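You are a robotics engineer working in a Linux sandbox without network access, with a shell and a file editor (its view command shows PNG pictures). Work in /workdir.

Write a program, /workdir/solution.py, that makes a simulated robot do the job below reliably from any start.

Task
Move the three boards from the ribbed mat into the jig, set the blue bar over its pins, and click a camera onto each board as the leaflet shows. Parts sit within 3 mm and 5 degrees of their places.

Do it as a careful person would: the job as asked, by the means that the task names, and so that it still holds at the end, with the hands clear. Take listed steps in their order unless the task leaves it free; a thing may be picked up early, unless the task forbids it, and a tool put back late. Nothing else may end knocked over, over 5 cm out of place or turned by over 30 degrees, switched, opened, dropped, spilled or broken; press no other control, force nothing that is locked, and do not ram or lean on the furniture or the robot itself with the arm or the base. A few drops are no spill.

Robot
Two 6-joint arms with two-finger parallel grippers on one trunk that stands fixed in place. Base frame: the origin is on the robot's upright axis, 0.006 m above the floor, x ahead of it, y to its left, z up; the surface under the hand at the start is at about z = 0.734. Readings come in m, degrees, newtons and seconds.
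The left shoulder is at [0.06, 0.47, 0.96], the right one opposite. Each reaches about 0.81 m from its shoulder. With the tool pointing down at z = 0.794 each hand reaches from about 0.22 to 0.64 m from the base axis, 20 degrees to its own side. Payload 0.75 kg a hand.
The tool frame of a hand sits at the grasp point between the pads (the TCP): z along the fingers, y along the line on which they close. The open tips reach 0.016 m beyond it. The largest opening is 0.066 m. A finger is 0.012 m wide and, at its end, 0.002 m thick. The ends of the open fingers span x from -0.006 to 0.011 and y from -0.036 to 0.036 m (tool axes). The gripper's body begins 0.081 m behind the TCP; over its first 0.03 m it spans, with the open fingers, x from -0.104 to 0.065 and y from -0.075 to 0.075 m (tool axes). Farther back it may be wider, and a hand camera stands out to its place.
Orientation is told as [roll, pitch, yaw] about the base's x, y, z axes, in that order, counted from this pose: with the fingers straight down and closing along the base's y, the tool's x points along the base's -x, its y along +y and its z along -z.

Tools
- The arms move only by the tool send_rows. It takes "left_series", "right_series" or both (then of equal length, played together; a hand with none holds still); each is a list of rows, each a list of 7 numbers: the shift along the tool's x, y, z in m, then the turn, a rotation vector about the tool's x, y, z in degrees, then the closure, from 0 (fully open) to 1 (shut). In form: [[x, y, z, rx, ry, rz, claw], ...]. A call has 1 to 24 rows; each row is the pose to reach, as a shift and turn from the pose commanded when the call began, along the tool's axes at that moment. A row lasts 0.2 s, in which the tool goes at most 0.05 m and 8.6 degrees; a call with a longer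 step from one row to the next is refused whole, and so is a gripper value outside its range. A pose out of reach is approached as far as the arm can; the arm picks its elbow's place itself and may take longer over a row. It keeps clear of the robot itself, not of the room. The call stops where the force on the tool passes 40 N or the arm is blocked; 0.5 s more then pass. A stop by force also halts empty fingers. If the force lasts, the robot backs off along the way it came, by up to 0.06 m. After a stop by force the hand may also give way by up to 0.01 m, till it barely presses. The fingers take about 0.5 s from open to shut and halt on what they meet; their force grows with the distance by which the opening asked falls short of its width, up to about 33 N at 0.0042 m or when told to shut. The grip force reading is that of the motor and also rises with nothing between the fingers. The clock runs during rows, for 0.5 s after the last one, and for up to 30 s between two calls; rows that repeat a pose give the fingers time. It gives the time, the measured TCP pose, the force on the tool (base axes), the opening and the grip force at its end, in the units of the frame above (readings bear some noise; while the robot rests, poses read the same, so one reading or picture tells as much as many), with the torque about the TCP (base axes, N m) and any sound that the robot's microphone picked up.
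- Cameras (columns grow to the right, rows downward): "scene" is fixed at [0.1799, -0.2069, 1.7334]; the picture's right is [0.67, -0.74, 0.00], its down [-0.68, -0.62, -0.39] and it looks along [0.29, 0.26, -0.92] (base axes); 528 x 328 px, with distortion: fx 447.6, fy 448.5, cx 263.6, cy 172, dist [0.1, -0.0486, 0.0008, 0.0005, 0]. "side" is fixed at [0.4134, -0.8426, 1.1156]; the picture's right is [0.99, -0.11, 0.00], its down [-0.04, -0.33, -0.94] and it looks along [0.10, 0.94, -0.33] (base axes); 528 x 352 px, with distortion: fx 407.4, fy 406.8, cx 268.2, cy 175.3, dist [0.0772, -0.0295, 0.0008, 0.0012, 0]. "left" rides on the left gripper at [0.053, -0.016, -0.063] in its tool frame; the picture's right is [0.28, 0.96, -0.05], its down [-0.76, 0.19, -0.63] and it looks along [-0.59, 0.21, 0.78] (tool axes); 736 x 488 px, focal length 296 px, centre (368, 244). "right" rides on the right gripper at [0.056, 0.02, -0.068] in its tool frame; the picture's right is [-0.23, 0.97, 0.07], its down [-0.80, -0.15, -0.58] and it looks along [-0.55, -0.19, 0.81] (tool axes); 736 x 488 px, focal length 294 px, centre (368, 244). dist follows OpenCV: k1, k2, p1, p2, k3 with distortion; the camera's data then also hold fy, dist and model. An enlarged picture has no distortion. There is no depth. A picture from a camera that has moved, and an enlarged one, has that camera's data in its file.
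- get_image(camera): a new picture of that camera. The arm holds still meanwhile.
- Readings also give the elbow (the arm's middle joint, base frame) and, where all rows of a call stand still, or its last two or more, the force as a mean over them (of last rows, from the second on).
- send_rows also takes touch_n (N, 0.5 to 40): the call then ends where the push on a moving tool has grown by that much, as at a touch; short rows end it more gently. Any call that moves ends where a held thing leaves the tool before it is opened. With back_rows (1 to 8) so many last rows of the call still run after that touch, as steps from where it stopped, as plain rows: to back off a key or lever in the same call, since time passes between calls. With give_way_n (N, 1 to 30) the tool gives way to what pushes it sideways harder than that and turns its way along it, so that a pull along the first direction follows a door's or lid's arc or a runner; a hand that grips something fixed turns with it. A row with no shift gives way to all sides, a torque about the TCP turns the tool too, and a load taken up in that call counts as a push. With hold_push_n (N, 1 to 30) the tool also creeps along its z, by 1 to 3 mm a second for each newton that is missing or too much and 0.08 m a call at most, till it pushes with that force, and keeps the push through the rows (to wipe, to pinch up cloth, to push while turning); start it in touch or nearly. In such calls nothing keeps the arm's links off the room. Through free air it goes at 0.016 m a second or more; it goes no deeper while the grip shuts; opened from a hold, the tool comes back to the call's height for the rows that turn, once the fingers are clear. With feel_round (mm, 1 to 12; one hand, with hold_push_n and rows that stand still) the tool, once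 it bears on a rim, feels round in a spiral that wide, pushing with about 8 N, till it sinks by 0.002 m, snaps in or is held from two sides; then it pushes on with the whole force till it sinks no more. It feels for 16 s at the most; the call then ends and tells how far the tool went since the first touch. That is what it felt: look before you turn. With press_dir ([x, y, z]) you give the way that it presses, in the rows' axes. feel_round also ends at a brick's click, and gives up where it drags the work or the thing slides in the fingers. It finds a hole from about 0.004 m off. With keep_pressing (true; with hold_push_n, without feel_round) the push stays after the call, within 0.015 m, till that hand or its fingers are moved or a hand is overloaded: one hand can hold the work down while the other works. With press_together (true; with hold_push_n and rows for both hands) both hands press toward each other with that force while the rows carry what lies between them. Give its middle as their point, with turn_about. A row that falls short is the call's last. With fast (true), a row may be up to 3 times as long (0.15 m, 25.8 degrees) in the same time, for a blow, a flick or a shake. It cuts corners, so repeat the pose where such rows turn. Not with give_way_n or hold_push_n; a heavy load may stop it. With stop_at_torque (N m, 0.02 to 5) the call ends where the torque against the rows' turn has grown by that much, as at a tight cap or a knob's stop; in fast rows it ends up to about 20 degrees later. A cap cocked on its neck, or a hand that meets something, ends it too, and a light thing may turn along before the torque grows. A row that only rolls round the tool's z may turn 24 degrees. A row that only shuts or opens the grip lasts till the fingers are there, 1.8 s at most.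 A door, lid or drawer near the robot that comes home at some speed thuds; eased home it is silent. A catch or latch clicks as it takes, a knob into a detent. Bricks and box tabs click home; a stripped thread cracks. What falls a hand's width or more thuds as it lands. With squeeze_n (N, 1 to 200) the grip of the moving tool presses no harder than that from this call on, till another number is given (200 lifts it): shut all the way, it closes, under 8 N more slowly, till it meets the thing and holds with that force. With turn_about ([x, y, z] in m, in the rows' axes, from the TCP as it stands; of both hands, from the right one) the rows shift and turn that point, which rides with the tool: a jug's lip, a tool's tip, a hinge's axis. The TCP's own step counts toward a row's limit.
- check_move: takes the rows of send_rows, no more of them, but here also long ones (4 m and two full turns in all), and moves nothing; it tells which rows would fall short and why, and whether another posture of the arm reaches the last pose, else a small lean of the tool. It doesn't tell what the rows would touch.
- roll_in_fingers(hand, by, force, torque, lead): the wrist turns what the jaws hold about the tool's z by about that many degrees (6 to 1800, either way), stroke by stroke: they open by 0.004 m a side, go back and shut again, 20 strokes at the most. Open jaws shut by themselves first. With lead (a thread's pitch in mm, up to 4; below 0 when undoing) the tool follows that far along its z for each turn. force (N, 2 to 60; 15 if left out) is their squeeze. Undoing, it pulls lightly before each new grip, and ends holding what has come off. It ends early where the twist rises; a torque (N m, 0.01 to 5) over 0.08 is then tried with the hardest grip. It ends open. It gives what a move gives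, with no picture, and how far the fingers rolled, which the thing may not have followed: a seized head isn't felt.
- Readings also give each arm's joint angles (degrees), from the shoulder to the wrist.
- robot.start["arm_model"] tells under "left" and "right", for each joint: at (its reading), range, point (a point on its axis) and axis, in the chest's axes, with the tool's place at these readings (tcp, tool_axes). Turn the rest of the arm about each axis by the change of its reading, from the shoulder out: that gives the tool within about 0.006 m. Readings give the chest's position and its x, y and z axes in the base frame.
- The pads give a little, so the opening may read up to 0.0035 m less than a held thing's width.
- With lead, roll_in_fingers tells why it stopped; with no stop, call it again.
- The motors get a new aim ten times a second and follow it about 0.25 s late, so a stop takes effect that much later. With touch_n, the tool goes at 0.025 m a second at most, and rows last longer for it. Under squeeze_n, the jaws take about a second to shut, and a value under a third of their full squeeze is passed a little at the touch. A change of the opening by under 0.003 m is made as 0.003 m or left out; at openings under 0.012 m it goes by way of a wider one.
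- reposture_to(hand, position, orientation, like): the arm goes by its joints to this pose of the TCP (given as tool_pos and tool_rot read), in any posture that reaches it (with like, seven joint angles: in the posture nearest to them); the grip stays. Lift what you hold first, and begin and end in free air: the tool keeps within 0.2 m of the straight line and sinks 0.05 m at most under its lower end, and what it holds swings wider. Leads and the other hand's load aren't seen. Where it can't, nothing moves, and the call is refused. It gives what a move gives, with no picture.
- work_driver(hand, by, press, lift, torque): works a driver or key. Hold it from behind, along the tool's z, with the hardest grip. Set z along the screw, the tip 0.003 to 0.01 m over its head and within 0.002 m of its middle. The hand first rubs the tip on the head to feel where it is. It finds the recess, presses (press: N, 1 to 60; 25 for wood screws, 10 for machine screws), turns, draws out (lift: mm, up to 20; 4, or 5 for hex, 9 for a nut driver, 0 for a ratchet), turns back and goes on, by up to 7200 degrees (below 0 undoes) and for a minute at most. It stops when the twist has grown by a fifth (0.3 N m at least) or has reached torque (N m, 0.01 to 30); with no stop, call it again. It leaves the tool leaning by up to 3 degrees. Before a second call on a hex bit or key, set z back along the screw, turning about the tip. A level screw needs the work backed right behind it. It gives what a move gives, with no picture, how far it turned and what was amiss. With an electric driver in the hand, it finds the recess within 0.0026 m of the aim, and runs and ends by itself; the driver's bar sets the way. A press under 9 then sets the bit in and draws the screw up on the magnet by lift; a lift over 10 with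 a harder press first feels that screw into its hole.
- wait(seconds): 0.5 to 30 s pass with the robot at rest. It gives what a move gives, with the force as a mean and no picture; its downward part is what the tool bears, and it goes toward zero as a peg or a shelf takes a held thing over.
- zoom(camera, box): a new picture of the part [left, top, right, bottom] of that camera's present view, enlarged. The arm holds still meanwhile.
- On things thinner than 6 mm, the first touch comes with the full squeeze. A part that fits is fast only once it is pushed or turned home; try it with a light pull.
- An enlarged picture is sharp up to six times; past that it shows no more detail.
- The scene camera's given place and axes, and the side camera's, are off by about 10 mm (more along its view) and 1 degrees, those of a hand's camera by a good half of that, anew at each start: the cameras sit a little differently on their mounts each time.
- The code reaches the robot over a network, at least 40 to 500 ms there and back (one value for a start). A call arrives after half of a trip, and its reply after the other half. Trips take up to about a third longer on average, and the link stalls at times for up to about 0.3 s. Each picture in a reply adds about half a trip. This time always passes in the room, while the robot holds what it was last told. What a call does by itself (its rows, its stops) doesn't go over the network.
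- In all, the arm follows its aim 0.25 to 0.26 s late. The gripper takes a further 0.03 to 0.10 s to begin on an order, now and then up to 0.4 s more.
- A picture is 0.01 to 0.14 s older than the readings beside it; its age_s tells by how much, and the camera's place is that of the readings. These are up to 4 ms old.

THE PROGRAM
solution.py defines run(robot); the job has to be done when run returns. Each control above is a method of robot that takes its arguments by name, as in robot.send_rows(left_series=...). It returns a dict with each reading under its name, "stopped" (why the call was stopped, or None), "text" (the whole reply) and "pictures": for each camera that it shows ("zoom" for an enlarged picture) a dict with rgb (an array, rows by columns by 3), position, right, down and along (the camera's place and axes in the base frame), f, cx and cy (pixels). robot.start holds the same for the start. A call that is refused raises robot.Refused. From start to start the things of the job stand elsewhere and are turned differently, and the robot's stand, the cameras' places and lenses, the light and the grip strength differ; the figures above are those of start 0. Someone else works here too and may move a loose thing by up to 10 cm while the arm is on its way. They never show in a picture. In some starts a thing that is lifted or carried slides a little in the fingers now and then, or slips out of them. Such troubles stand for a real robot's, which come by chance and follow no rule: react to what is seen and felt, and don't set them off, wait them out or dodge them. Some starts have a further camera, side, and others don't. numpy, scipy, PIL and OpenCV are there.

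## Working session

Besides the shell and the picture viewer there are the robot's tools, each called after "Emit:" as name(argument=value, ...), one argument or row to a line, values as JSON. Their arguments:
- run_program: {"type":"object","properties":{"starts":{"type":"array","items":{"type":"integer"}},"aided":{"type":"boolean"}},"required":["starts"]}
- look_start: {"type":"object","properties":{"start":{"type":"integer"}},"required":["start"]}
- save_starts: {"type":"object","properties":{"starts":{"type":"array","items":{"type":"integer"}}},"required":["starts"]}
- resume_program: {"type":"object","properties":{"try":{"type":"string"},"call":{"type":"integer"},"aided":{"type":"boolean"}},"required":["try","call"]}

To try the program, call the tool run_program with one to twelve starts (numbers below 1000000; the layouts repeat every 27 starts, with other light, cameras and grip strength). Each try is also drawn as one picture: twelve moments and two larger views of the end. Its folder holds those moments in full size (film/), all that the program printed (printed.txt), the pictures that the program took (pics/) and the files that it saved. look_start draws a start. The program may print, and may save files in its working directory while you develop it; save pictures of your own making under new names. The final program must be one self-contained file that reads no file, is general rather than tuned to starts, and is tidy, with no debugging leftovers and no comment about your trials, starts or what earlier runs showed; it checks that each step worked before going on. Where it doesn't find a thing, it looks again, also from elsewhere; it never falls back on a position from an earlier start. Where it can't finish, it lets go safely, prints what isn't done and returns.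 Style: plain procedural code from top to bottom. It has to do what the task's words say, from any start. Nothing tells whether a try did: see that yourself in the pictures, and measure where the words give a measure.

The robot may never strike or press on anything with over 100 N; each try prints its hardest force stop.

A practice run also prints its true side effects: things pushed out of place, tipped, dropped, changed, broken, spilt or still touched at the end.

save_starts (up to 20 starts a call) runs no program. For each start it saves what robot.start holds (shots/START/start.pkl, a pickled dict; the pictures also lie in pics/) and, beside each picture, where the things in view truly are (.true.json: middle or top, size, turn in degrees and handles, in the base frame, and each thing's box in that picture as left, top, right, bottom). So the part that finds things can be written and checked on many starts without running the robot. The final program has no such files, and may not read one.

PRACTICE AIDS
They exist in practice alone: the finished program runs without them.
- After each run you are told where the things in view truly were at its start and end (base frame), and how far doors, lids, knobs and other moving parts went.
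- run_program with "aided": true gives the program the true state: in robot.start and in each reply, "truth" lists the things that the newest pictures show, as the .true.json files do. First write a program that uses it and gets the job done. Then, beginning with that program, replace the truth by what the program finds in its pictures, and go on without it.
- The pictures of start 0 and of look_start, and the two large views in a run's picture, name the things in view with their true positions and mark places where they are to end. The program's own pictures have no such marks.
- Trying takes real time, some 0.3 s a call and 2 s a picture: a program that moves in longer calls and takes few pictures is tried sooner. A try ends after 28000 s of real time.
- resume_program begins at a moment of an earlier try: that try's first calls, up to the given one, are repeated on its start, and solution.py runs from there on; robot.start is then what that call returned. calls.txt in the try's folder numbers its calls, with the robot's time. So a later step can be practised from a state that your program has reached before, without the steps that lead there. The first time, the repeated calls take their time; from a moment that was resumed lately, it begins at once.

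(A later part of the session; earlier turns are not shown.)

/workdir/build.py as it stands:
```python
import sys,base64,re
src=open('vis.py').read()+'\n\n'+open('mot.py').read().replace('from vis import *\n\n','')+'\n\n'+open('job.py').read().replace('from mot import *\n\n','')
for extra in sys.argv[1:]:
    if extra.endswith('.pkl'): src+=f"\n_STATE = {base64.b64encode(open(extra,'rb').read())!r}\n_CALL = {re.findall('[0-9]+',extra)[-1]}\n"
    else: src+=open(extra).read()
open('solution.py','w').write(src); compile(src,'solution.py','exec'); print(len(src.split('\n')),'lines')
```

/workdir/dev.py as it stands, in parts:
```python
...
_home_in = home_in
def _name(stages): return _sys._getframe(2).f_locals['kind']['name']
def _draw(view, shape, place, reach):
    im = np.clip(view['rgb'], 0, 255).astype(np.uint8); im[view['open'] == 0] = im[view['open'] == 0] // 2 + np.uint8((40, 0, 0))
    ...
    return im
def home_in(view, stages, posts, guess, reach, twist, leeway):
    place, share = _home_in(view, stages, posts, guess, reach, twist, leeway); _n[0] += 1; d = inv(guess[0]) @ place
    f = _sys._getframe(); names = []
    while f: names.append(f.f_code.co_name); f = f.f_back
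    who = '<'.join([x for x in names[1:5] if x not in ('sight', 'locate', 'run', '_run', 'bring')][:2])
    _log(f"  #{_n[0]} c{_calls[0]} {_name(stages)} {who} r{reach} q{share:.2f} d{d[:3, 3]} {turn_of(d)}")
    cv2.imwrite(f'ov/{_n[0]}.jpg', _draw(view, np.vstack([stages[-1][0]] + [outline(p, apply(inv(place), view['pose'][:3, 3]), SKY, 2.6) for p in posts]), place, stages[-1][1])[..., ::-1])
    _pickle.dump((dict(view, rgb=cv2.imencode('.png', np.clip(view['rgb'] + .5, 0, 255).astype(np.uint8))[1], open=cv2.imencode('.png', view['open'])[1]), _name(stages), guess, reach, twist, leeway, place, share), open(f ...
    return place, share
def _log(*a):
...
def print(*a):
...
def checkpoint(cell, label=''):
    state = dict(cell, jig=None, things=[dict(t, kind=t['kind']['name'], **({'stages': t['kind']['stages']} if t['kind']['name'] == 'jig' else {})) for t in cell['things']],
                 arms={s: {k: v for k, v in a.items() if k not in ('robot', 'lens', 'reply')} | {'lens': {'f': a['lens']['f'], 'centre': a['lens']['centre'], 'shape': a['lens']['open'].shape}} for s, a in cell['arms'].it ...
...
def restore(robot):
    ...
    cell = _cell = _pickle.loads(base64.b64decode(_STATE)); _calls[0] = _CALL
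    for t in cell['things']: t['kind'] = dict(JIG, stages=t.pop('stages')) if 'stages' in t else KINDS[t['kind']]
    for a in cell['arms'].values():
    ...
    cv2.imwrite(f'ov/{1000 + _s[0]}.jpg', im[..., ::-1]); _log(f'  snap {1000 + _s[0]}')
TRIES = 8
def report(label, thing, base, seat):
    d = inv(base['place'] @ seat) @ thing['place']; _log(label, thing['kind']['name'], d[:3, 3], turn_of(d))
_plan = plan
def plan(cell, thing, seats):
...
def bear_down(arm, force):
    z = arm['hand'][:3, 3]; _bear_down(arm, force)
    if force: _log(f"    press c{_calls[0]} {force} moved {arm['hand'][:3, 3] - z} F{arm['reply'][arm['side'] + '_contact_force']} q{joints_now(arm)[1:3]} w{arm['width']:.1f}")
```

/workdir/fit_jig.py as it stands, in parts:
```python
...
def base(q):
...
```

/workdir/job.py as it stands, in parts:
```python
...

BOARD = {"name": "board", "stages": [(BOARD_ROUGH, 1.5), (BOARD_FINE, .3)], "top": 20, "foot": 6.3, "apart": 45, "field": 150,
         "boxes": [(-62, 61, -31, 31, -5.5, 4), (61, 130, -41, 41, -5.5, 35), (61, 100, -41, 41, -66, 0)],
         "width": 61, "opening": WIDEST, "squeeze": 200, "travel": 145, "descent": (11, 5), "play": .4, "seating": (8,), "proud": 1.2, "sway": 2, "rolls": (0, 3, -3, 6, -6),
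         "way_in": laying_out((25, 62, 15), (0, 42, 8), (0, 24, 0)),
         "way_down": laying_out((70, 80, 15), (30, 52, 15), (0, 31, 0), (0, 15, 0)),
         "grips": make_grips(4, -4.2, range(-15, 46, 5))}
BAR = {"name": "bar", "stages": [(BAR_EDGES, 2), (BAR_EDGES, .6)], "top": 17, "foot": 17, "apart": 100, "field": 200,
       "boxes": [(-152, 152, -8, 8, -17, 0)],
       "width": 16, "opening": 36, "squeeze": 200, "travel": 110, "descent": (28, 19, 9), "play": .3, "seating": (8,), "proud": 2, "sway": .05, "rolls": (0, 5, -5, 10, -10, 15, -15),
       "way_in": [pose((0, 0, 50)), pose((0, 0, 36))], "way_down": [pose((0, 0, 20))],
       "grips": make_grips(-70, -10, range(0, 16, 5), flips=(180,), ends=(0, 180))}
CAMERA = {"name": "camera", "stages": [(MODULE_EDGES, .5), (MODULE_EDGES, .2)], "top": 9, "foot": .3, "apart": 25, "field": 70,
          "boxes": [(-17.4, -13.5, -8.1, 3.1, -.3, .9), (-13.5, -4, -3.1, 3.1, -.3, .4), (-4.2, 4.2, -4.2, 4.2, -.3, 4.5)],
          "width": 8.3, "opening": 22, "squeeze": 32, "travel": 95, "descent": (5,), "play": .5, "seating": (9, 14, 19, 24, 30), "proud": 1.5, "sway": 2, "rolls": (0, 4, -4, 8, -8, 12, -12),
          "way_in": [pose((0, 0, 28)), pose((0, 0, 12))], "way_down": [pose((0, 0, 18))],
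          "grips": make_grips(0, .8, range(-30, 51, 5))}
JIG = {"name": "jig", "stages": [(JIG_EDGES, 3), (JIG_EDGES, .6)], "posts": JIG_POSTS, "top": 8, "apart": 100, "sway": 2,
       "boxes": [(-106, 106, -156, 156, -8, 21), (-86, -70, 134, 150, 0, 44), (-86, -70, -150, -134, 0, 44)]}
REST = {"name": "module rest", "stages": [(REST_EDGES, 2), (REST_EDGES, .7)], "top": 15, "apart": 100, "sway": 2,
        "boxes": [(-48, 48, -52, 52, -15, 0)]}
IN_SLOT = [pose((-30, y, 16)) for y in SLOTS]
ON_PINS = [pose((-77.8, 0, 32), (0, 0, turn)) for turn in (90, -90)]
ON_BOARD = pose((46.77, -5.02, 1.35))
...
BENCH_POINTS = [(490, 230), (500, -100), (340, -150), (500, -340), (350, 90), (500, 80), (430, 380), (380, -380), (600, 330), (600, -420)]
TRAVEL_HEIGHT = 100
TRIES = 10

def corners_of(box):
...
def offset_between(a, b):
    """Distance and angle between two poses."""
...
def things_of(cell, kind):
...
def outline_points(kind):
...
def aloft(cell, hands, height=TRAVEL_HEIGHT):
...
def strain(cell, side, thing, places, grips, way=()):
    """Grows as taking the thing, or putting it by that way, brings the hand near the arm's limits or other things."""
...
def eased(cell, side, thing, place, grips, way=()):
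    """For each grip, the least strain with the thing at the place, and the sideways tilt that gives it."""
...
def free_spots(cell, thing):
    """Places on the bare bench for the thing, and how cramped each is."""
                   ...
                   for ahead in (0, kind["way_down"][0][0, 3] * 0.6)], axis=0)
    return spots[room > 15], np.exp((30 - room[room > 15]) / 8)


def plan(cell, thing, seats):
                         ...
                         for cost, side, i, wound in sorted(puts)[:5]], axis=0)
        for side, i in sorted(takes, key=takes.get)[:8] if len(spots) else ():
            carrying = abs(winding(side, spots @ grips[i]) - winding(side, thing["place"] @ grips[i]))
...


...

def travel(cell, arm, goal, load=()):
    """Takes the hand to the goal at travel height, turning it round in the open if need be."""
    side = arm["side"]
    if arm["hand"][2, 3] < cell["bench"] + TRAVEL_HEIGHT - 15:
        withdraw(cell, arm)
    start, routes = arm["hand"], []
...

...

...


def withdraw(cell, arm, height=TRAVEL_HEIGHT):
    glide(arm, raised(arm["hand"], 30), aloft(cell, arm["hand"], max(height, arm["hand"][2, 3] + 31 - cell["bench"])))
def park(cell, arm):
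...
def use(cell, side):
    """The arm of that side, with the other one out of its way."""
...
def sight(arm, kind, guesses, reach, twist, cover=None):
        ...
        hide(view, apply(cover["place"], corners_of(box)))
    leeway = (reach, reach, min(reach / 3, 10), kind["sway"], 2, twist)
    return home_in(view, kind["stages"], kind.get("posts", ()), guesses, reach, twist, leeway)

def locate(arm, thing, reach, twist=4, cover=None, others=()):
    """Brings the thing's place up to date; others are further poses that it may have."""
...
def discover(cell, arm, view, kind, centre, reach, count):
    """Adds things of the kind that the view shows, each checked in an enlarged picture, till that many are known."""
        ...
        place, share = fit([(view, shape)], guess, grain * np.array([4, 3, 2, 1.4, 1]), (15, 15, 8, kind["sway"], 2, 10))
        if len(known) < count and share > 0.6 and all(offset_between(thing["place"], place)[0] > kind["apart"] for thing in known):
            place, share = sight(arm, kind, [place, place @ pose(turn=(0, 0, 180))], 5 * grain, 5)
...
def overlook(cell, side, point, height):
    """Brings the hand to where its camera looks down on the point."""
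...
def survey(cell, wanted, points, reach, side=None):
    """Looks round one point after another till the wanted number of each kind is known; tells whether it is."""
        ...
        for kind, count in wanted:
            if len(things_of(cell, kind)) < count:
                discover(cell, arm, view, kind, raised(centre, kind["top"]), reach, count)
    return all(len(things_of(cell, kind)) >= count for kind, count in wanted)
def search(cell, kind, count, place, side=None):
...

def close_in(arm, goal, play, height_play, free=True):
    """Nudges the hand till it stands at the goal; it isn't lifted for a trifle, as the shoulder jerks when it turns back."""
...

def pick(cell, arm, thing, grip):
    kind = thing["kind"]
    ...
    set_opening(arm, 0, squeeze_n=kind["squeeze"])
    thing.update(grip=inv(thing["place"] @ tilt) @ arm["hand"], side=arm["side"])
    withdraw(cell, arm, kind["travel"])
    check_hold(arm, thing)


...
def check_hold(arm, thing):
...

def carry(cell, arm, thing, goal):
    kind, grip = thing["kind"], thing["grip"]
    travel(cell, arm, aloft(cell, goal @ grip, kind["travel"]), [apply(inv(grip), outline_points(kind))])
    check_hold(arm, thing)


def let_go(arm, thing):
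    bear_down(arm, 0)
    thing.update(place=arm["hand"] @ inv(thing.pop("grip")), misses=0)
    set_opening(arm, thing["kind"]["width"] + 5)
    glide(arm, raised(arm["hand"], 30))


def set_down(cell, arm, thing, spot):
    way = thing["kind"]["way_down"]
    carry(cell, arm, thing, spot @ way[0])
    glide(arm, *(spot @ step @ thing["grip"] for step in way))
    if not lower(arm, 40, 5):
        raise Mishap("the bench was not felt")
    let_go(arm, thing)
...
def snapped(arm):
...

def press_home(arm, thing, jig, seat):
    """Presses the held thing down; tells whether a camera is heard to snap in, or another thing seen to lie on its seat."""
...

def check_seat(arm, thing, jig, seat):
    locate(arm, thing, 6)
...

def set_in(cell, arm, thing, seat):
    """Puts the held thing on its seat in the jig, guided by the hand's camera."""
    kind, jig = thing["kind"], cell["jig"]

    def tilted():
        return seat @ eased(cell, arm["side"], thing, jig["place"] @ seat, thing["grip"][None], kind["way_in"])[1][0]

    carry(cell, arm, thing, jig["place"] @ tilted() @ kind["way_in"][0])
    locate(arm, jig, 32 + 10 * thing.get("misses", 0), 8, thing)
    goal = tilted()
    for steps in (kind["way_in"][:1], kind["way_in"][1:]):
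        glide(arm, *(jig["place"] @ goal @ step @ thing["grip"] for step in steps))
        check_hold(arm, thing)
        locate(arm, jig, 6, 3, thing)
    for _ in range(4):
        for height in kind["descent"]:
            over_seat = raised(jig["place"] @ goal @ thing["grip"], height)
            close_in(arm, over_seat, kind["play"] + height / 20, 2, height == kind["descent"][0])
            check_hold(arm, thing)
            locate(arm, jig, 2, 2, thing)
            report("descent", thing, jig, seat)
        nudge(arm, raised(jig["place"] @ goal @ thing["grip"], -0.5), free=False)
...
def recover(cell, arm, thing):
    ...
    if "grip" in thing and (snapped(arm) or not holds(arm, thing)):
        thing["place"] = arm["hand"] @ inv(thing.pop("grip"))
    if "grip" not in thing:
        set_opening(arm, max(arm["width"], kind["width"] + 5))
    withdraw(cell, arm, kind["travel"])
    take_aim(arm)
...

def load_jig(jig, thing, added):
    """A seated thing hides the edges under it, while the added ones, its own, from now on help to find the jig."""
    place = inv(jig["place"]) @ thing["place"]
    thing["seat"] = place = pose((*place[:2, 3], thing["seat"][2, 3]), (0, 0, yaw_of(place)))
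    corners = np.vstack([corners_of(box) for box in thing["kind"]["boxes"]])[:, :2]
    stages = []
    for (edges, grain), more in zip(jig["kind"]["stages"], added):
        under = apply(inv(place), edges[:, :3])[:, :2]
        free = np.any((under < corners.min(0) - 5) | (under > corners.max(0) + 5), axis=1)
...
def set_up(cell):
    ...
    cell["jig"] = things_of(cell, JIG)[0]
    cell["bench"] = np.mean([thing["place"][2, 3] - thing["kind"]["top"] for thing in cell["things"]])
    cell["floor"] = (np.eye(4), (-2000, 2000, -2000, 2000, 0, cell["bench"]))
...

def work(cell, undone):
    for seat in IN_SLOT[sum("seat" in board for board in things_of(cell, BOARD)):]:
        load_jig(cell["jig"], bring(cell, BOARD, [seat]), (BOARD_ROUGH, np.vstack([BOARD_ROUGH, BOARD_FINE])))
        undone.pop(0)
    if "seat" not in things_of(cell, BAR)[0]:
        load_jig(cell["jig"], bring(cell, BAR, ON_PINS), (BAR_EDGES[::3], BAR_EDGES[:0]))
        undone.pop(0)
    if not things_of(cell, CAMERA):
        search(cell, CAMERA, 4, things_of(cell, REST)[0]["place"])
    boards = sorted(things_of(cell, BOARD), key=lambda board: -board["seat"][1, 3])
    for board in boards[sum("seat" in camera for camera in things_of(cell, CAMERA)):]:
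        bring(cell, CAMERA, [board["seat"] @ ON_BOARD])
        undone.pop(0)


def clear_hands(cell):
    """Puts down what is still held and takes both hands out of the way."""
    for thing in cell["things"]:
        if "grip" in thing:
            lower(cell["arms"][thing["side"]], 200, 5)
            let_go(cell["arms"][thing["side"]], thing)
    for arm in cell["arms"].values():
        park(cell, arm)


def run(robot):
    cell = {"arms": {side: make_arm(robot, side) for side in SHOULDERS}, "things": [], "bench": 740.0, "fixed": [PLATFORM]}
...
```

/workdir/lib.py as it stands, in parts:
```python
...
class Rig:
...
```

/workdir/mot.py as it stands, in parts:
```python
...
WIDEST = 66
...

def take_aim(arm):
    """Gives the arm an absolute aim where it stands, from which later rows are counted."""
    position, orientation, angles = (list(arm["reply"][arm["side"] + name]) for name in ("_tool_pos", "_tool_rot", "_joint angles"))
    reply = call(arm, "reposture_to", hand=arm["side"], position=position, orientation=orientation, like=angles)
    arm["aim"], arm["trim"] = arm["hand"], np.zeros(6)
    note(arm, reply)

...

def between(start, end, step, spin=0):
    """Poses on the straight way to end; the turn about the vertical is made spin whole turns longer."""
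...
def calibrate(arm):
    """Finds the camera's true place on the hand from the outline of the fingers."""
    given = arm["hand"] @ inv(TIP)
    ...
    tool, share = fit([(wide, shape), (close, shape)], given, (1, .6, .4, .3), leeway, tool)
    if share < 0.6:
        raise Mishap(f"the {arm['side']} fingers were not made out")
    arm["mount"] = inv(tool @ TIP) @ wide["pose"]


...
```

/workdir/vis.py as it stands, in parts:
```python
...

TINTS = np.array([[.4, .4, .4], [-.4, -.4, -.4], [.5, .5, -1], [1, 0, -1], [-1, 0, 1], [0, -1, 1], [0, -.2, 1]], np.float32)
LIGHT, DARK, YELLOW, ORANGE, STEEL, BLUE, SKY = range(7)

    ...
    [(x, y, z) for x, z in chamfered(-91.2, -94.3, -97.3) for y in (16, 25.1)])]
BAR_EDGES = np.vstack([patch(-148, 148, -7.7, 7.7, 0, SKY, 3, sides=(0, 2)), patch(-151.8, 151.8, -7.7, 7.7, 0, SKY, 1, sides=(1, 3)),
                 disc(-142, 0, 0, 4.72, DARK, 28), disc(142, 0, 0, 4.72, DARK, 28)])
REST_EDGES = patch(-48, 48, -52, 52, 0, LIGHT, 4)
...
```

```bash
cd /workdir && cat keep/032_start15/log.txt | cut -c1-130 | sed 's/spare//; s/ w[0-9.]*$//' | awk '/== state .* bar/{exit} 1' | grep -v 'check_hold' > v/t.txt; grep -n '^plan\|^Trying\|^pressed\|^check' v/t.txt | cut -c1-110; for n in $(grep -n 'did not get' v/t.txt | cut -d: -f1); do sed -n "$((n-16)),$((n-9))p;$((n-2)),${n}p" v/t.txt; echo; done
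```

```text
8:plan board [474.6 373.7 765.2] cost 2.2 left lean 20 flip 
9:plan board [510.  262.  768.8] cost 2.3 left lean 15 flip 
10:plan board [463.8 450.7 762.8] cost 2.2 left lean 20 flip 
39:Trying again, as the hand did not get to its goal
40:plan board [547.7  96.9 885.3] cost 6.9 left lean 21 flip 
62:Trying again, as the hand did not get to its goal
63:plan board [548.5  97.9 884.8] cost 11.0 left lean 21 flip ('spot', [290.0, 100.0, 754.0], 90)
68:plan board [288.9  98.7 754.5] cost 1.7 left lean 20 flip 
96:Trying again, as the hand did not get to its goal
97:plan board [549.5  97.4 883.9] cost 6.8 left lean 20 flip 
124:pressed board [-0.5 -0.5  0.2] [ 0.  -0.1 -0.2]
127:check board [-0.3 -0.1  0. ] [-0.1  0.  -0.1]
129:plan board [474.6 373.7 765.2] cost 20.1 left lean 35 flip 
130:plan board [510.  262.  768.8] cost 22.2 left lean -15 normal ('spot', [270.0, 225.0, 754.0], -90)
153:pressed board [-0.9  0.   2.4] [-5.9 -0.1 -0.3]
156:check board [-0.4 -0.8  0.1] [-0.2 -0.1 -0.2]
158:plan board [510.  262.  768.8] cost 7.8 left lean 10 flip ('spot', [290.0, 125.0, 754.0], 90)
169:plan board [289.8 123.2 755.4] cost 3.3 right lean 25 flip 
180:Trying again, as the jig was not seen where it was expected
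181:plan board [552.8 -92.2 886.9] cost 8.0 right lean 26 flip 
202:pressed board [-0.5 -0.5  0.3] [-0.4 -0.2  0.1]
205:check board [-0.3 -0.3  0.1] [-0.1 -0.1  0.2]
  #19 c47 jig set_in<set_in r2 q0.63 d[ 0.2  0.7 -0.2] [-0.   0.1  0. ]
descent board [-1.1 -0.7  9.3] [ 0.   0.2 -0. ]
    nudge c48 [ 0.8  0.4 -4.3] miss [ 0.5 -1.6  1.8]  [23.9] F[-0.5, 0.6, 0.4]
    nudge c49 [-0.5  1.6 -1.8] miss [ 0.3 -1.7  1. ]  [23.9] F[1.0, -0.4, -0.7]
    nudge c50 [-0.3  1.7 -1. ] miss [ 0.3 -1.7  1. ]  [23.9] F[0.9, 0.3, 0.9]
    nudge c51 [-0.3  1.7 -1. ] miss [ 0.3 -1.7  1. ]  [23.9] F[0.0, -0.3, 0.2]
    nudge c52 [-0.3  1.7 -1. ] miss [ 0.3 -1.7  1. ]  [23.9] F[0.4, 0.9, 0.2]
    nudge c53 [-0.3  1.7 -1. ] miss [ 0.3 -1.7  1. ]  [23.9] F[0.4, -0.1, -0.2]
    nudge c60 [-0.2  1.7 -1. ] miss [ 0.2 -1.7  1. ]  [24.] F[0.0, -0.8, 0.8]
    nudge c61 [-0.2  1.7 -1. ] miss [ 0.2 -1.7  1. ]  [24.] F[0.5, 0.1, 0.7]
Trying again, as the hand did not get to its goal

  #27 c76 jig set_in<set_in r2 q0.65 d[0.3 0.5 0.1] [-0.1  0.1 -0. ]
descent board [-0.1 -1.4 11.9] [-0.5 -0.  -0.1]
    nudge c77 [-0.2  0.9 -7. ] miss [ 0.6 -1.9  2.8]  [24.6] F[0.2, -0.4, 0.6]
    nudge c78 [-0.6  1.9 -2.8] miss [ 0.6 -1.9  2.8]  [24.6] F[0.2, -0.8, 0.1]
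    nudge c79 [-0.6  1.9 -2.8] miss [ 0.6 -1.9  2.8]  [24.6] F[-0.2, -0.4, 0.6]
    nudge c80 [-0.6  1.9 -2.8] miss [ 0.6 -1.9  2.8]  [24.6] F[0.7, -0.9, 0.3]
    nudge c81 [-0.6  1.9 -2.8] miss [ 0.6 -1.9  2.8]  [24.6] F[0.4, -1.3, 0.4]
    nudge c82 [-0.6  1.9 -2.8] miss [ 0.6 -1.9  2.8]  [24.6] F[0.7, -1.1, 0.9]
    nudge c89 [-0.6  1.8 -2.8] miss [ 0.6 -1.8  2.8]  [24.6] F[0.7, -0.3, 1.2]
    nudge c90 [-0.6  1.8 -2.8] miss [ 0.6 -1.8  2.8]  [24.6] F[-0.7, -0.3, 0.6]
Trying again, as the hand did not get to its goal

  #41 c130 jig set_in<set_in r2 q0.67 d[ 0.4  0.8 -0. ] [0.  0.  0.1]
descent board [-0.5 -0.8 10.9] [ 0.2 -0.1 -0.2]
    nudge c131 [ 0.2  0.3 -5.9] miss [ 1.2 -1.5  2.4]  [24.2] F[0.0, 0.5, 0.1]
    nudge c132 [-1.2  1.5 -2.4] miss [ 1.2 -1.5  2.4]  [24.2] F[0.8, -0.1, 0.6]
    nudge c133 [-1.2  1.5 -2.4] miss [ 1.2 -1.5  2.4]  [24.2] F[0.5, -0.6, 0.6]
    nudge c134 [-1.2  1.5 -2.4] miss [ 1.2 -1.5  2.4]  [24.2] F[0.5, -0.1, 0.8]
    nudge c135 [-1.2  1.5 -2.4] miss [ 1.2 -1.5  2.3]  [24.2] F[1.6, -0.1, 0.7]
    nudge c136 [-1.2  1.5 -2.3] miss [ 1.2 -1.5  2.3]  [24.2] F[-0.8, -0.5, 0.5]
    nudge c143 [-1.2  1.5 -2.3] miss [ 1.2 -1.5  2.3]  [24.2] F[0.7, -0.1, 1.4]
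    nudge c144 [-1.2  1.5 -2.3] miss [ 1.2 -1.4  2.3]  [24.2] F[1.5, -1.1, 0.4]
Trying again, as the hand did not get to its goal
```

```bash
cd /workdir && cp job.py job_032.py && python - <<'E'
import re
def sub(f, a, b):
    s=open(f).read(); assert s.count(a)==1,(f,a,s.count(a)); open(f,'w').write(s.replace(a,b))
def fn(f, name, new):
    s=open(f).read(); m=re.search(r'^def '+name+r'\(.*?(?=\n\n\n|\Z)',s,re.S|re.M); assert m,name
    new=new.strip('\n'); s=s[:m.start()]+new+s[m.end()+(0 if new else 3):]; open(f,'w').write(s.rstrip('\n')+'\n')
open('ed.py','w').write('''import re
def sub(f, a, b):
    s=open(f).read(); assert s.count(a)==1,(f,a,s.count(a)); open(f,'w').write(s.replace(a,b))
def fn(f, name, new):
    s=open(f).read(); m=re.search(r'^def '+name+r'\\(.*?(?=\\n\\n\\n|\\Z)',s,re.S|re.M); assert m,name
    new=new.strip('\\n'); s=s[:m.start()]+new+s[m.end()+(0 if new else 3):]; open(f,'w').write(s.rstrip('\\n')+'\\n')
''')
sub('vis.py','''[0, -1, 1], [0, -.2, 1]], np.float32)
LIGHT, DARK, YELLOW, ORANGE, STEEL, BLUE, SKY = range(7)''','''[0, -1, 1], [0, -.2, 1], [.4, -.9, 1]],
                 np.float32)
LIGHT, DARK, YELLOW, ORANGE, STEEL, BLUE, SKY, ROYAL = range(8)''')
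sub('vis.py','''patch(-148, 148, -7.7, 7.7, 0, SKY, 3, sides=(0, 2)), patch(-151.8, 151.8, -7.7, 7.7, 0, SKY, 1, sides=(1, 3)),
                 disc''','''patch(-148, 148, -7.7, 7.7, 0, ROYAL, 3, sides=(0, 2)), patch(-151.8, 151.8, -7.7, 7.7, 0, ROYAL, 1, sides=(1, 3)),
                       disc''')
fn('vis.py','home_in','''
def shape_from(eye, edges, kind):
    """The edges, with the outlines of the kind's posts, as far as none of its covers hides them from eye."""
    shape = np.vstack([edges] + [outline(post, eye, SKY, 3) for post in kind.get("posts", ())])
    for frame, box in kind.get("covers", ()):
        start, ends = apply(inv(frame), eye), apply(inv(frame), silhouette(shape, eye))
        crossings = (np.reshape(box, (3, 2)).T[:, None] - start) / (ends - start)
        entering, leaving = crossings.min(0).max(1), crossings.max(0).min(1)
        shape = shape[(entering > leaving) | (leaving > 0.999)]
    return shape


def home_in(view, kind, guesses, reach, twist):
    """Scans and fits ever finer shapes round one guess after another; gives the best pose and its share of edges found."""
    stages = [stage for stage in kind["stages"][:-1] if reach > 4 * stage[1]] + kind["stages"][-1:]
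    leeway = (reach, reach, min(reach / 3, 10), kind["sway"], 2, twist)
    results = []
    for guess in guesses:
        place, near = guess, (reach, twist)
        for stage, (edges, grain) in enumerate(stages):
            shape = shape_from(apply(inv(place), view["pose"][:3, 3]), edges, kind)
            place = scan(view, shape, place, *near, grain)[0]
            prior = prior if stage else place
            place, share = fit([(view, shape)], prior, grain * np.array([3, 2, 1.4, 1, 1]), leeway, place)
            near = (2 * grain, 2)
        results.append((place, share))
        if share > 0.8:
            break
    return max(results, key=lambda result: result[1])
''')
sub('mot.py','''def between(start''','''def rattle(arm, radius):
    """Circles and twists the hand a little as it bears down, so that what it holds slides off a chamfer."""
    position, upright = arm["aim"][:3, 3], pose(turn=turn_of(arm["aim"]))
    circles = [pose(position + radius * np.array([np.cos(angle), np.sin(angle), 0]), (0, 0, radius / 3 * np.sin(1.5 * angle))) @ upright
               for angle in np.arange(16) * np.pi / 4]
    send(arm, circles + [arm["aim"]] * 2)


def between(start''')
J='job.py'
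sub(J,'''    leeway = (reach, reach, min(reach / 3, 10), kind["sway"], 2, twist)
    return home_in(view, kind["stages"], kind.get("posts", ()), guesses, reach, twist, leeway)''','''    return home_in(view, kind, guesses, reach, twist)''')
sub(J,'"top": 20,','"tops": (20, 45),'); sub(J,'"top": 17,','"tops": (17, 45),'); sub(J,'"top": 9,','"tops": (9, 28, 47),'); sub(J,'"top": 8,','"covers": [], "tops": (8,),'); sub(J,'"top": 15,','"tops": (15,),')
sub(J,'thing["kind"]["top"]','thing["kind"]["tops"][0]')
sub(J,'''            if len(things_of(cell, kind)) < count:
                discover(cell, arm, view, kind, raised(centre, kind["top"]), reach, count)''','''            for top in kind["tops"] if "jig" in cell else kind["tops"][:1]:
                if len(things_of(cell, kind)) < count:
                    discover(cell, arm, view, kind, raised(centre, top), reach, count)''')
sub(J,'''all(offset_between(thing["place"], place)[0] > kind["apart"] for thing in known):''','''all(
                offset_between(thing["place"], place)[0] > max(kind["apart"], 45 * ("seat" in thing)) for thing in known):''')
sub(J,'"descent": (11, 5), "play": .4, "seating": (8,), "proud": 1.2,','"descent": (12, 7), "play": .6, "seating": ((7, 2), (7, 4)), "proud": 1.2,')
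sub(J,'"descent": (28, 19, 9), "play": .3, "seating": (8,), "proud": 2,','"descent": (30, 26), "play": .6, "seating": ((5, 2), (5, 3), (5, 4)), "proud": 2,')
sub(J,'"way_in": [pose((0, 0, 50)), pose((0, 0, 36))]','"way_in": [pose((0, 0, 54)), pose((0, 0, 38))]')
sub(J,'"descent": (5,), "play": .5, "seating": (9, 14, 19, 24, 30),','"descent": (5,), "play": .7, "seating": ((9, 0), (14, 0), (19, 2)),')
fn(J,'close_in','''
def close_in(arm, goal, play, height_play):
    """Nudges the hand till it stands at the goal; it isn't lifted for a trifle, as the shoulder jerks when it turns back."""
    sunk = 0
    for slack in np.geomspace(1, 2.5, 14):
        nudge(arm, raised(goal, sunk))
        *aside, above = (arm["hand"] - goal)[:3, 3]
        if norm(aside) < slack * play and abs(above) < np.sqrt(slack) * height_play:
            return
        if above > 8:
            break
        sunk = above if -height_play < above < 0 else 0
    raise Mishap("the hand did not get to its goal")
''')
sub(J,'def pick(cell','def grasp(cell')
sub(J,'''side=arm["side"])
    withdraw(cell, arm, kind["travel"])
    check_hold(arm, thing)
''','''side=arm["side"])
    check_hold(arm, thing)
''')
fn(J,'carry','''
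def carry(cell, arm, thing, goal):
    kind, grip = thing["kind"], thing["grip"]
    travel(cell, arm, aloft(cell, goal @ grip, kind["travel"]), kind["travel"], [apply(inv(grip), outline_points(kind))])
''')
sub(J,'def travel(cell, arm, goal, load=()):','def travel(cell, arm, goal, height=TRAVEL_HEIGHT, load=()):')
sub(J,'''    if arm["hand"][2, 3] < cell["bench"] + TRAVEL_HEIGHT - 15:
        withdraw(cell, arm)''','''    if arm["hand"][2, 3] < cell["bench"] + height - 15:
        withdraw(cell, arm, height)''')
sub(J,'def withdraw(cell, arm, height=TRAVEL_HEIGHT):','def withdraw(cell, arm, height):')
fn(J,'let_go','''
def let_go(arm, thing):
    """Beside a snapped camera the fingers have little room and would lift its board, so they first slide out backwards."""
    bear_down(arm, 0)
    grip = thing.pop("grip")
    thing.update(place=arm["hand"] @ inv(grip), misses=0)
    if snapped(arm):
        set_opening(arm, arm["width"] + 3.4)
        glide(arm, thing["place"] @ pose((-9, 0, 0)) @ grip)
    else:
        set_opening(arm, thing["kind"]["opening"])
    glide(arm, raised(arm["hand"], 30))
''')
fn(J,'press_home','''
def seat_offset(arm, thing, jig, seat, reach):
    """How the thing lies to its seat, both seen from where the hand stands."""
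    if "grip" in thing:
        check_hold(arm, thing)
    else:
        locate(arm, thing, reach)
    locate(arm, jig, reach, 2 + reach / 5, thing)
    return inv(jig["place"] @ seat) @ thing["place"]


def press_home(arm, thing, jig, seat, vigour):
    """Presses the held thing down; tells whether a camera is heard to snap in, or another thing seen to touch its seat."""
    kind = thing["kind"]
    for force, radius in kind["seating"]:
        bear_down(arm, vigour * force)
        if radius and not snapped(arm):
            rattle(arm, vigour * radius)
        if snapped(arm):
            return True
        if kind is not CAMERA:
            offset = seat_offset(arm, thing, jig, seat, 3)
            lowest = apply(offset, corners_of(kind["boxes"][0]) * (.8, .8, 0))[:, 2].min()
            if lowest < kind["proud"] and norm(offset[:2, 3]) < 1 + kind["proud"]:
                return True
    return False
''')
fn(J,'check_seat','''
def tilted_seat(cell, thing, seat):
    """The seat, tilted sideways where that brings it within the arm's reach."""
    return seat @ eased(cell, thing["side"], thing, cell["jig"]["place"] @ seat, thing["grip"][None], thing["kind"]["way_in"])[1][0]


def bring_over(cell, arm, thing, seat):
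    """Carries the held thing to just above its seat, unless it all but lies there."""
    kind, jig = thing["kind"], cell["jig"]
    if offset_between(jig["place"] @ seat, thing["place"])[0] < 35:
        distance, angle = offset_between(np.eye(4), seat_offset(arm, thing, jig, seat, 32))
        if distance < 9 and angle < 12:
            return
    carry(cell, arm, thing, jig["place"] @ tilted_seat(cell, thing, seat) @ kind["way_in"][0])
    seat_offset(arm, thing, jig, seat, 32 + 10 * thing.get("misses", 0))
    goal = tilted_seat(cell, thing, seat)
    for steps in (kind["way_in"][:1], kind["way_in"][1:]):
        glide(arm, *(jig["place"] @ goal @ step @ thing["grip"] for step in steps))
        seat_offset(arm, thing, jig, seat, 8)
''')
fn(J,'set_in','''
def set_in(cell, arm, thing, seat):
    """Puts the held thing on its seat in the jig, guided by the hand's camera."""
    kind, jig, goal = thing["kind"], cell["jig"], bring_over(cell, arm, thing, seat)
    for vigour in (1, 1.2, 1.4, 1.6):
        for height in kind["descent"]:
            close_in(arm, raised(jig["place"] @ goal @ thing["grip"], height), kind["play"] + (height - kind["descent"][-1]) / 5, 2)
            seat_offset(arm, thing, jig, seat, 2)
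        nudge(arm, raised(jig["place"] @ goal @ thing["grip"], -0.5), free=False)
        if press_home(arm, thing, jig, seat, vigour):
            break
        bear_down(arm, 0)
    else:
        raise Mishap(f"the {kind['name']} does not go home")
    let_go(arm, thing)
    thing["place"] = jig["place"] @ seat
    set_opening(arm, WIDEST)
    distance, angle = offset_between(np.eye(4), seat_offset(arm, thing, jig, seat, 6))
    if distance > 1 + kind["proud"] or angle > 4:
        raise Mishap(f"the {kind['name']} is not on its seat")
''')
sub(J,'''        if distance < 9 and angle < 12:
            return
''','''        if distance < 9 and angle < 12:
            return tilted_seat(cell, thing, seat)
''')
sub(J,'''        seat_offset(arm, thing, jig, seat, 8)
''','''        seat_offset(arm, thing, jig, seat, 8)
    return goal
''')
sub(J,'unless it all but lies there."""','unless it all but lies there; gives the seat as the hand can reach it."""')
fn(J,'bring','''
def bring(cell, kind, seats, chosen=()):
    """Brings the handiest thing of the kind to one of the seats, by way of the bench if no one grip suits both ends.

    Gives the thing, and whether it was seen on its seat: a camera that has snapped in is never taken off again."""
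    upset = False
    for _ in range(TRIES):
        try:
            if upset:
                chosen = recover(cell, arm, thing)
                if snapped(arm):
                    break
            things, upset = chosen or [thing for thing in things_of(cell, kind) if "seat" not in thing], False
            if not things:
                survey(cell, [(kind, len(things_of(cell, kind)) + 1)], BENCH_POINTS, 2 * kind["field"])
                continue
            way, thing = min(((plan(cell, thing, seats), thing) for thing in things), key=lambda pair: pair[0]["cost"])
            arm, upset = use(cell, way["side"]), True
            arm["heard"] = ""
            if "grip" not in thing:
                grasp(cell, arm, thing, way["grip"])
            if "seat" in way:
                set_in(cell, arm, thing, way["seat"])
            else:
                set_down(cell, arm, thing, way["spot"])
            chosen, upset = [thing], False
            if "seat" in way:
                break
        except Mishap as mishap:
            print("Trying again, as", mishap)
    else:
        raise Mishap(f"no {kind['name']} could be put in its place")
    thing["seat"] = way["seat"]
    return thing, not upset
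''')
fn(J,'load_jig','''
def load_jig(jig, thing, added):
    """A seated thing hides some of the jig's edges, while the added ones, its own, from now on help to find the jig."""
    kind, seen = jig["kind"], inv(jig["place"]) @ thing["place"]
    thing["seat"] = seat = pose((*seen[:2, 3], thing["seat"][2, 3]), (0, 0, yaw_of(seen)))
    jig["kind"] = {**kind, "covers": kind["covers"] + [(seat, box) for box in thing["kind"]["boxes"]],
                   "stages": [(np.vstack([edges, moved(more, seat)]), min(grain, 2)) for (edges, grain), more in zip(kind["stages"], added)]}
''')
fn(J,'work','''
def work(cell, undone):
    for seat in IN_SLOT[sum("seat" in board for board in things_of(cell, BOARD)):]:
        load_jig(cell["jig"], bring(cell, BOARD, [seat])[0], (BOARD_ROUGH, np.vstack([BOARD_ROUGH, BOARD_FINE])))
        undone.pop(0)
    if "seat" not in things_of(cell, BAR)[0]:
        load_jig(cell["jig"], bring(cell, BAR, ON_PINS)[0], (BAR_EDGES[::3], BAR_EDGES[:0]))
        undone.pop(0)
    if not things_of(cell, CAMERA):
        search(cell, CAMERA, 4, things_of(cell, REST)[0]["place"])
    boards = sorted(things_of(cell, BOARD), key=lambda board: -board["seat"][1, 3])
    for board in boards[sum("seat" in camera for camera in things_of(cell, CAMERA)):]:
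        if not bring(cell, CAMERA, [board["seat"] @ ON_BOARD])[1]:
            board["place"] = cell["jig"]["place"] @ board["seat"]
            bring(cell, BOARD, [board["seat"]], [board])
        undone.pop(0)
''')
fn(J,'clear_hands','''
def clear_hands(cell):
    """Puts down what is still held and takes both hands out of the way."""
    for thing in cell["things"]:
        if "grip" in thing:
            spots, cramped = free_spots(cell, thing)
            costs = cramped + strain(cell, thing["side"], thing, spots, thing["grip"], thing["kind"]["way_down"])
            set_down(cell, cell["arms"][thing["side"]], thing, spots[costs.argmin()])
    for arm in cell["arms"].values():
        park(cell, arm)
''')
sub(J,'''    return spots[room > 15], np.exp((30 - room[room > 15]) / 8)''','''    free = room >= min(15, room.max())
    return spots[free], np.exp((30 - room[free]) / 8)''')
sub(J,'[:8] if len(spots) else ():','[:8]:')
sub(J,'TRIES = 10','TRIES = 16')
D='dev.py'
sub(D,'''def home_in(view, stages, posts, guess, reach, twist, leeway):
    place, share = _home_in(view, stages, posts, guess, reach, twist, leeway);''','''def home_in(view, kind, guess, reach, twist):
    stages = kind['stages']; place, share = _home_in(view, kind, guess, reach, twist);''')
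sub(D,"def _name(stages): return _sys._getframe(2).f_locals['kind']['name']\n","")
sub(D,"{_name(stages)} {who}","{kind['name']} {who}")
sub(D,"np.vstack([stages[-1][0]] + [outline(p, apply(inv(place), view['pose'][:3, 3]), SKY, 2.6) for p in posts])","shape_from(apply(inv(place), view['pose'][:3, 3]), stages[-1][0], kind)")
sub(D,"_name(stages), guess, reach, twist, leeway, place, share)","kind if kind['name'] == 'jig' else kind['name'], guess, reach, twist, None, place, share)")
sub(D,"('sight', 'locate', 'run', '_run', 'bring')][:2]","('sight', 'locate', 'run', '_run', 'bring', 'seat_offset')][:1]")
sub(D,"names[1:5]","names[1:7]")
sub(D,'''TRIES = 8
def report(label, thing, base, seat):
    d = inv(base['place'] @ seat) @ thing['place']; _log(label, thing['kind']['name'], d[:3, 3], turn_of(d))''','''TRIES = 12
_seat_offset = seat_offset
def seat_offset(arm, thing, *a):
    d = _seat_offset(arm, thing, *a); _log(_sys._getframe(1).f_code.co_name if 'grip' in thing else 'check', thing['kind']['name'], d[:3, 3], turn_of(d)); return d
_rattle = rattle
def rattle(arm, r):
    z = arm['hand'][:3, 3]; _rattle(arm, r); _log(f"    rattle c{_calls[0]} {r:.1f} moved {arm['hand'][:3, 3] - z}")
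_fit = fit
def fit(sights, *a):
    r = _fit(sights, *a)
    if len(sights) == 2: _log(f'calibrate q{r[1]:.2f}')
    return r
_glide = glide
def glide(arm, *goals):
    z = arm['hand'][:3, 3]; _glide(arm, *goals)
    if _sys._getframe(1).f_code.co_name == 'let_go': _log(f"    out c{_calls[0]} moved {arm['hand'][:3, 3] - z} w{arm['width']:.1f}")''')
sub(D,"{'stages': t['kind']['stages']}","{'stages': t['kind']['stages'], 'covers': t['kind']['covers']}")
sub(D,"dict(JIG, stages=t.pop('stages'))","dict(JIG, stages=t.pop('stages'), covers=t.pop('covers'))")
sub(D,'press c{_calls[0]} {force} moved','press c{_calls[0]} {force:.0f} moved')
E
cat > redo.py <<'E'
"""offline: redo home_in on saved overlays: python redo.py run '(i,j)' cols ; writes v/a.png"""
import sys,pickle,glob
from job import *
from sm import sheet
np.set_printoptions(suppress=True,precision=1)
KINDS={k['name']:k for k in (BOARD,BAR,CAMERA,JIG,REST)}
def draw(view, kind, place):
    shape,reach=kind['stages'][-1]; shape=shape_from(apply(inv(place),view['pose'][:3,3]),shape,kind)
    im = np.clip(view['rgb'], 0, 255).astype(np.uint8); im[view['open'] == 0] = im[view['open'] == 0] // 2 + np.uint8((40, 0, 0))
    pts, edge, across, found = match_edges(view, shape, place, reach)
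    if len(pts):
        at = pixels(view, apply(inv(view['pose']) @ place, pts)); good = found & (abs(((at - edge) * across).sum(1)) < 1.3)
        for (x, y), g in zip(at, good): cv2.circle(im, (int(round(x * 8)), int(round(y * 8))), 10, (0, 255, 0) if g else (255, 0, 255), -1, 16, 3)
    return im
def load(run,i):
    run=sorted(glob.glob(f'keep/*{run}')+glob.glob(f'runs/*{run}'))[0]
    v,kind,guess,reach,twist,leeway,place,share=pickle.load(open(f'{run}/ov/{i}.pkl','rb'))
    v['rgb']=cv2.imdecode(v['rgb'],1).astype(np.float32); v['open']=cv2.imdecode(v['open'],0)
    return v,KINDS[kind] if isinstance(kind,str) else kind,guess,reach,twist,place,share
if __name__=='__main__':
    ims=[];idx=list(eval(sys.argv[2]))
    for i in idx:
        v,kind,guess,reach,twist,place,share=load(sys.argv[1],i)
        p,q=home_in(v,kind,guess,reach,twist); d=inv(guess[0])@p
        print(i,kind['name'],f'q {share:.2f}->{q:.2f}',d[:3,3],turn_of(d),'vs old',(inv(place)@p)[:3,3]); ims.append(draw(v,kind,p))
    cols=int(sys.argv[3]) if len(sys.argv)>3 else 2
    sheet(ims,'v/a.png',cols,min(1,1600/736/cols),idx)
E
python redo.py 032_start15 "(106,109,110,111,115,116)" 3; python redo.py 032_start3 "(82,85,86,93,95,105)" 3; python build.py dev.py; python dry.py "(8,)"
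```

```text
106 bar q 1.00->1.00 [-8.5 -6.4 -4.6] [-0.  -0.2  0.9] vs old [0.6 0.2 1. ]
109 bar q 0.99->0.99 [ 0.7 -0.   0.2] [-0.   0.3  0. ] vs old [0.5 0.  0.2]
110 bar q 0.42->0.97 [-0.1  0.6 -0.1] [0.  0.1 0.1] vs old [-10.7   3.1  23.8]
111 bar q 0.78->0.79 [-0.7  0.5 -0.3] [-0.   0.1  0.2] vs old [ 0.2 -0.   0.2]
115 bar q 0.42->0.85 [ 0.1 -0.1 -0.1] [ 0.   0.1 -0.1] vs old [-5.3  1.9 15.9]
116 bar q 0.42->0.98 [-0.9  0.2  0.5] [-0.  -0.5  0.1] vs old [-11.6   3.1  24. ]
82 bar q 1.00->1.00 [-13.4  11.3  12.2] [ 0.  -2.2  1.5] vs old [ 0.9 -0.1  0.5]
85 bar q 1.00->1.00 [ 0.4 -0.1  0.1] [-0.   0.1 -0. ] vs old [ 0.4 -0.   0.2]
86 bar q 1.00->1.00 [-0.4 -0.4  0.4] [-0.  -0.2 -0.3] vs old [ 0.4 -0.1  0.6]
93 bar q 0.89->0.89 [ 1.   0.1 -0.1] [-0.   0.3  0.1] vs old [ 0.5 -0.   0.2]
95 bar q 0.89->0.90 [2.2 0.2 0.5] [-0.  -0.2  0.2] vs old [-0.2 -0.1  0.2]
105 bar q 0.87->0.92 [-0.5 -0.1  0.2] [ 0.  -0.3 -0.1] vs old [-0.2 -0.   0.2]
1160 lines
8 R20f=7 L5f(290,-50)>R0n=2 L5f(290,-50)>R-10n=1 |R-15n=1| R25f=3 R20f=2 R25f=5
```

```bash
cd /workdir && python - <<'E'
from ed import *
J='job.py'
sub(J,'''        thing["place"] = arm["hand"] @ inv(thing.pop("grip"))
    if "grip" not in thing:
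        set_opening(arm, max(arm["width"], kind["width"] + 5))
''','''        let_go(arm, thing)
''')
sub(J,'''        take_aim(arm)
        park(cell, arm)
        calibrate(arm)
''','''        take_aim(arm)
        park(cell, arm)
    for side, arm in cell["arms"].items():
        if not calibrate(arm) and not any(calibrate(overlook(cell, side, point, 200)) for point in np.array(BENCH_POINTS[:5])):
            raise Mishap(f"the {side} fingers were not made out")
''')
sub('mot.py','''    if share < 0.6:
        raise Mishap(f"the {arm['side']} fingers were not made out")
    arm["mount"] = inv(tool @ TIP) @ wide["pose"]
''','''    if share > 0.6:
        arm["mount"] = inv(tool @ TIP) @ wide["pose"]
    return share > 0.6
''')
sub('mot.py','from the outline of the fingers."""','from the outline of the fingers; tells whether they were made out."""')
E
python build.py dev.py
```

```text
1160 lines
```

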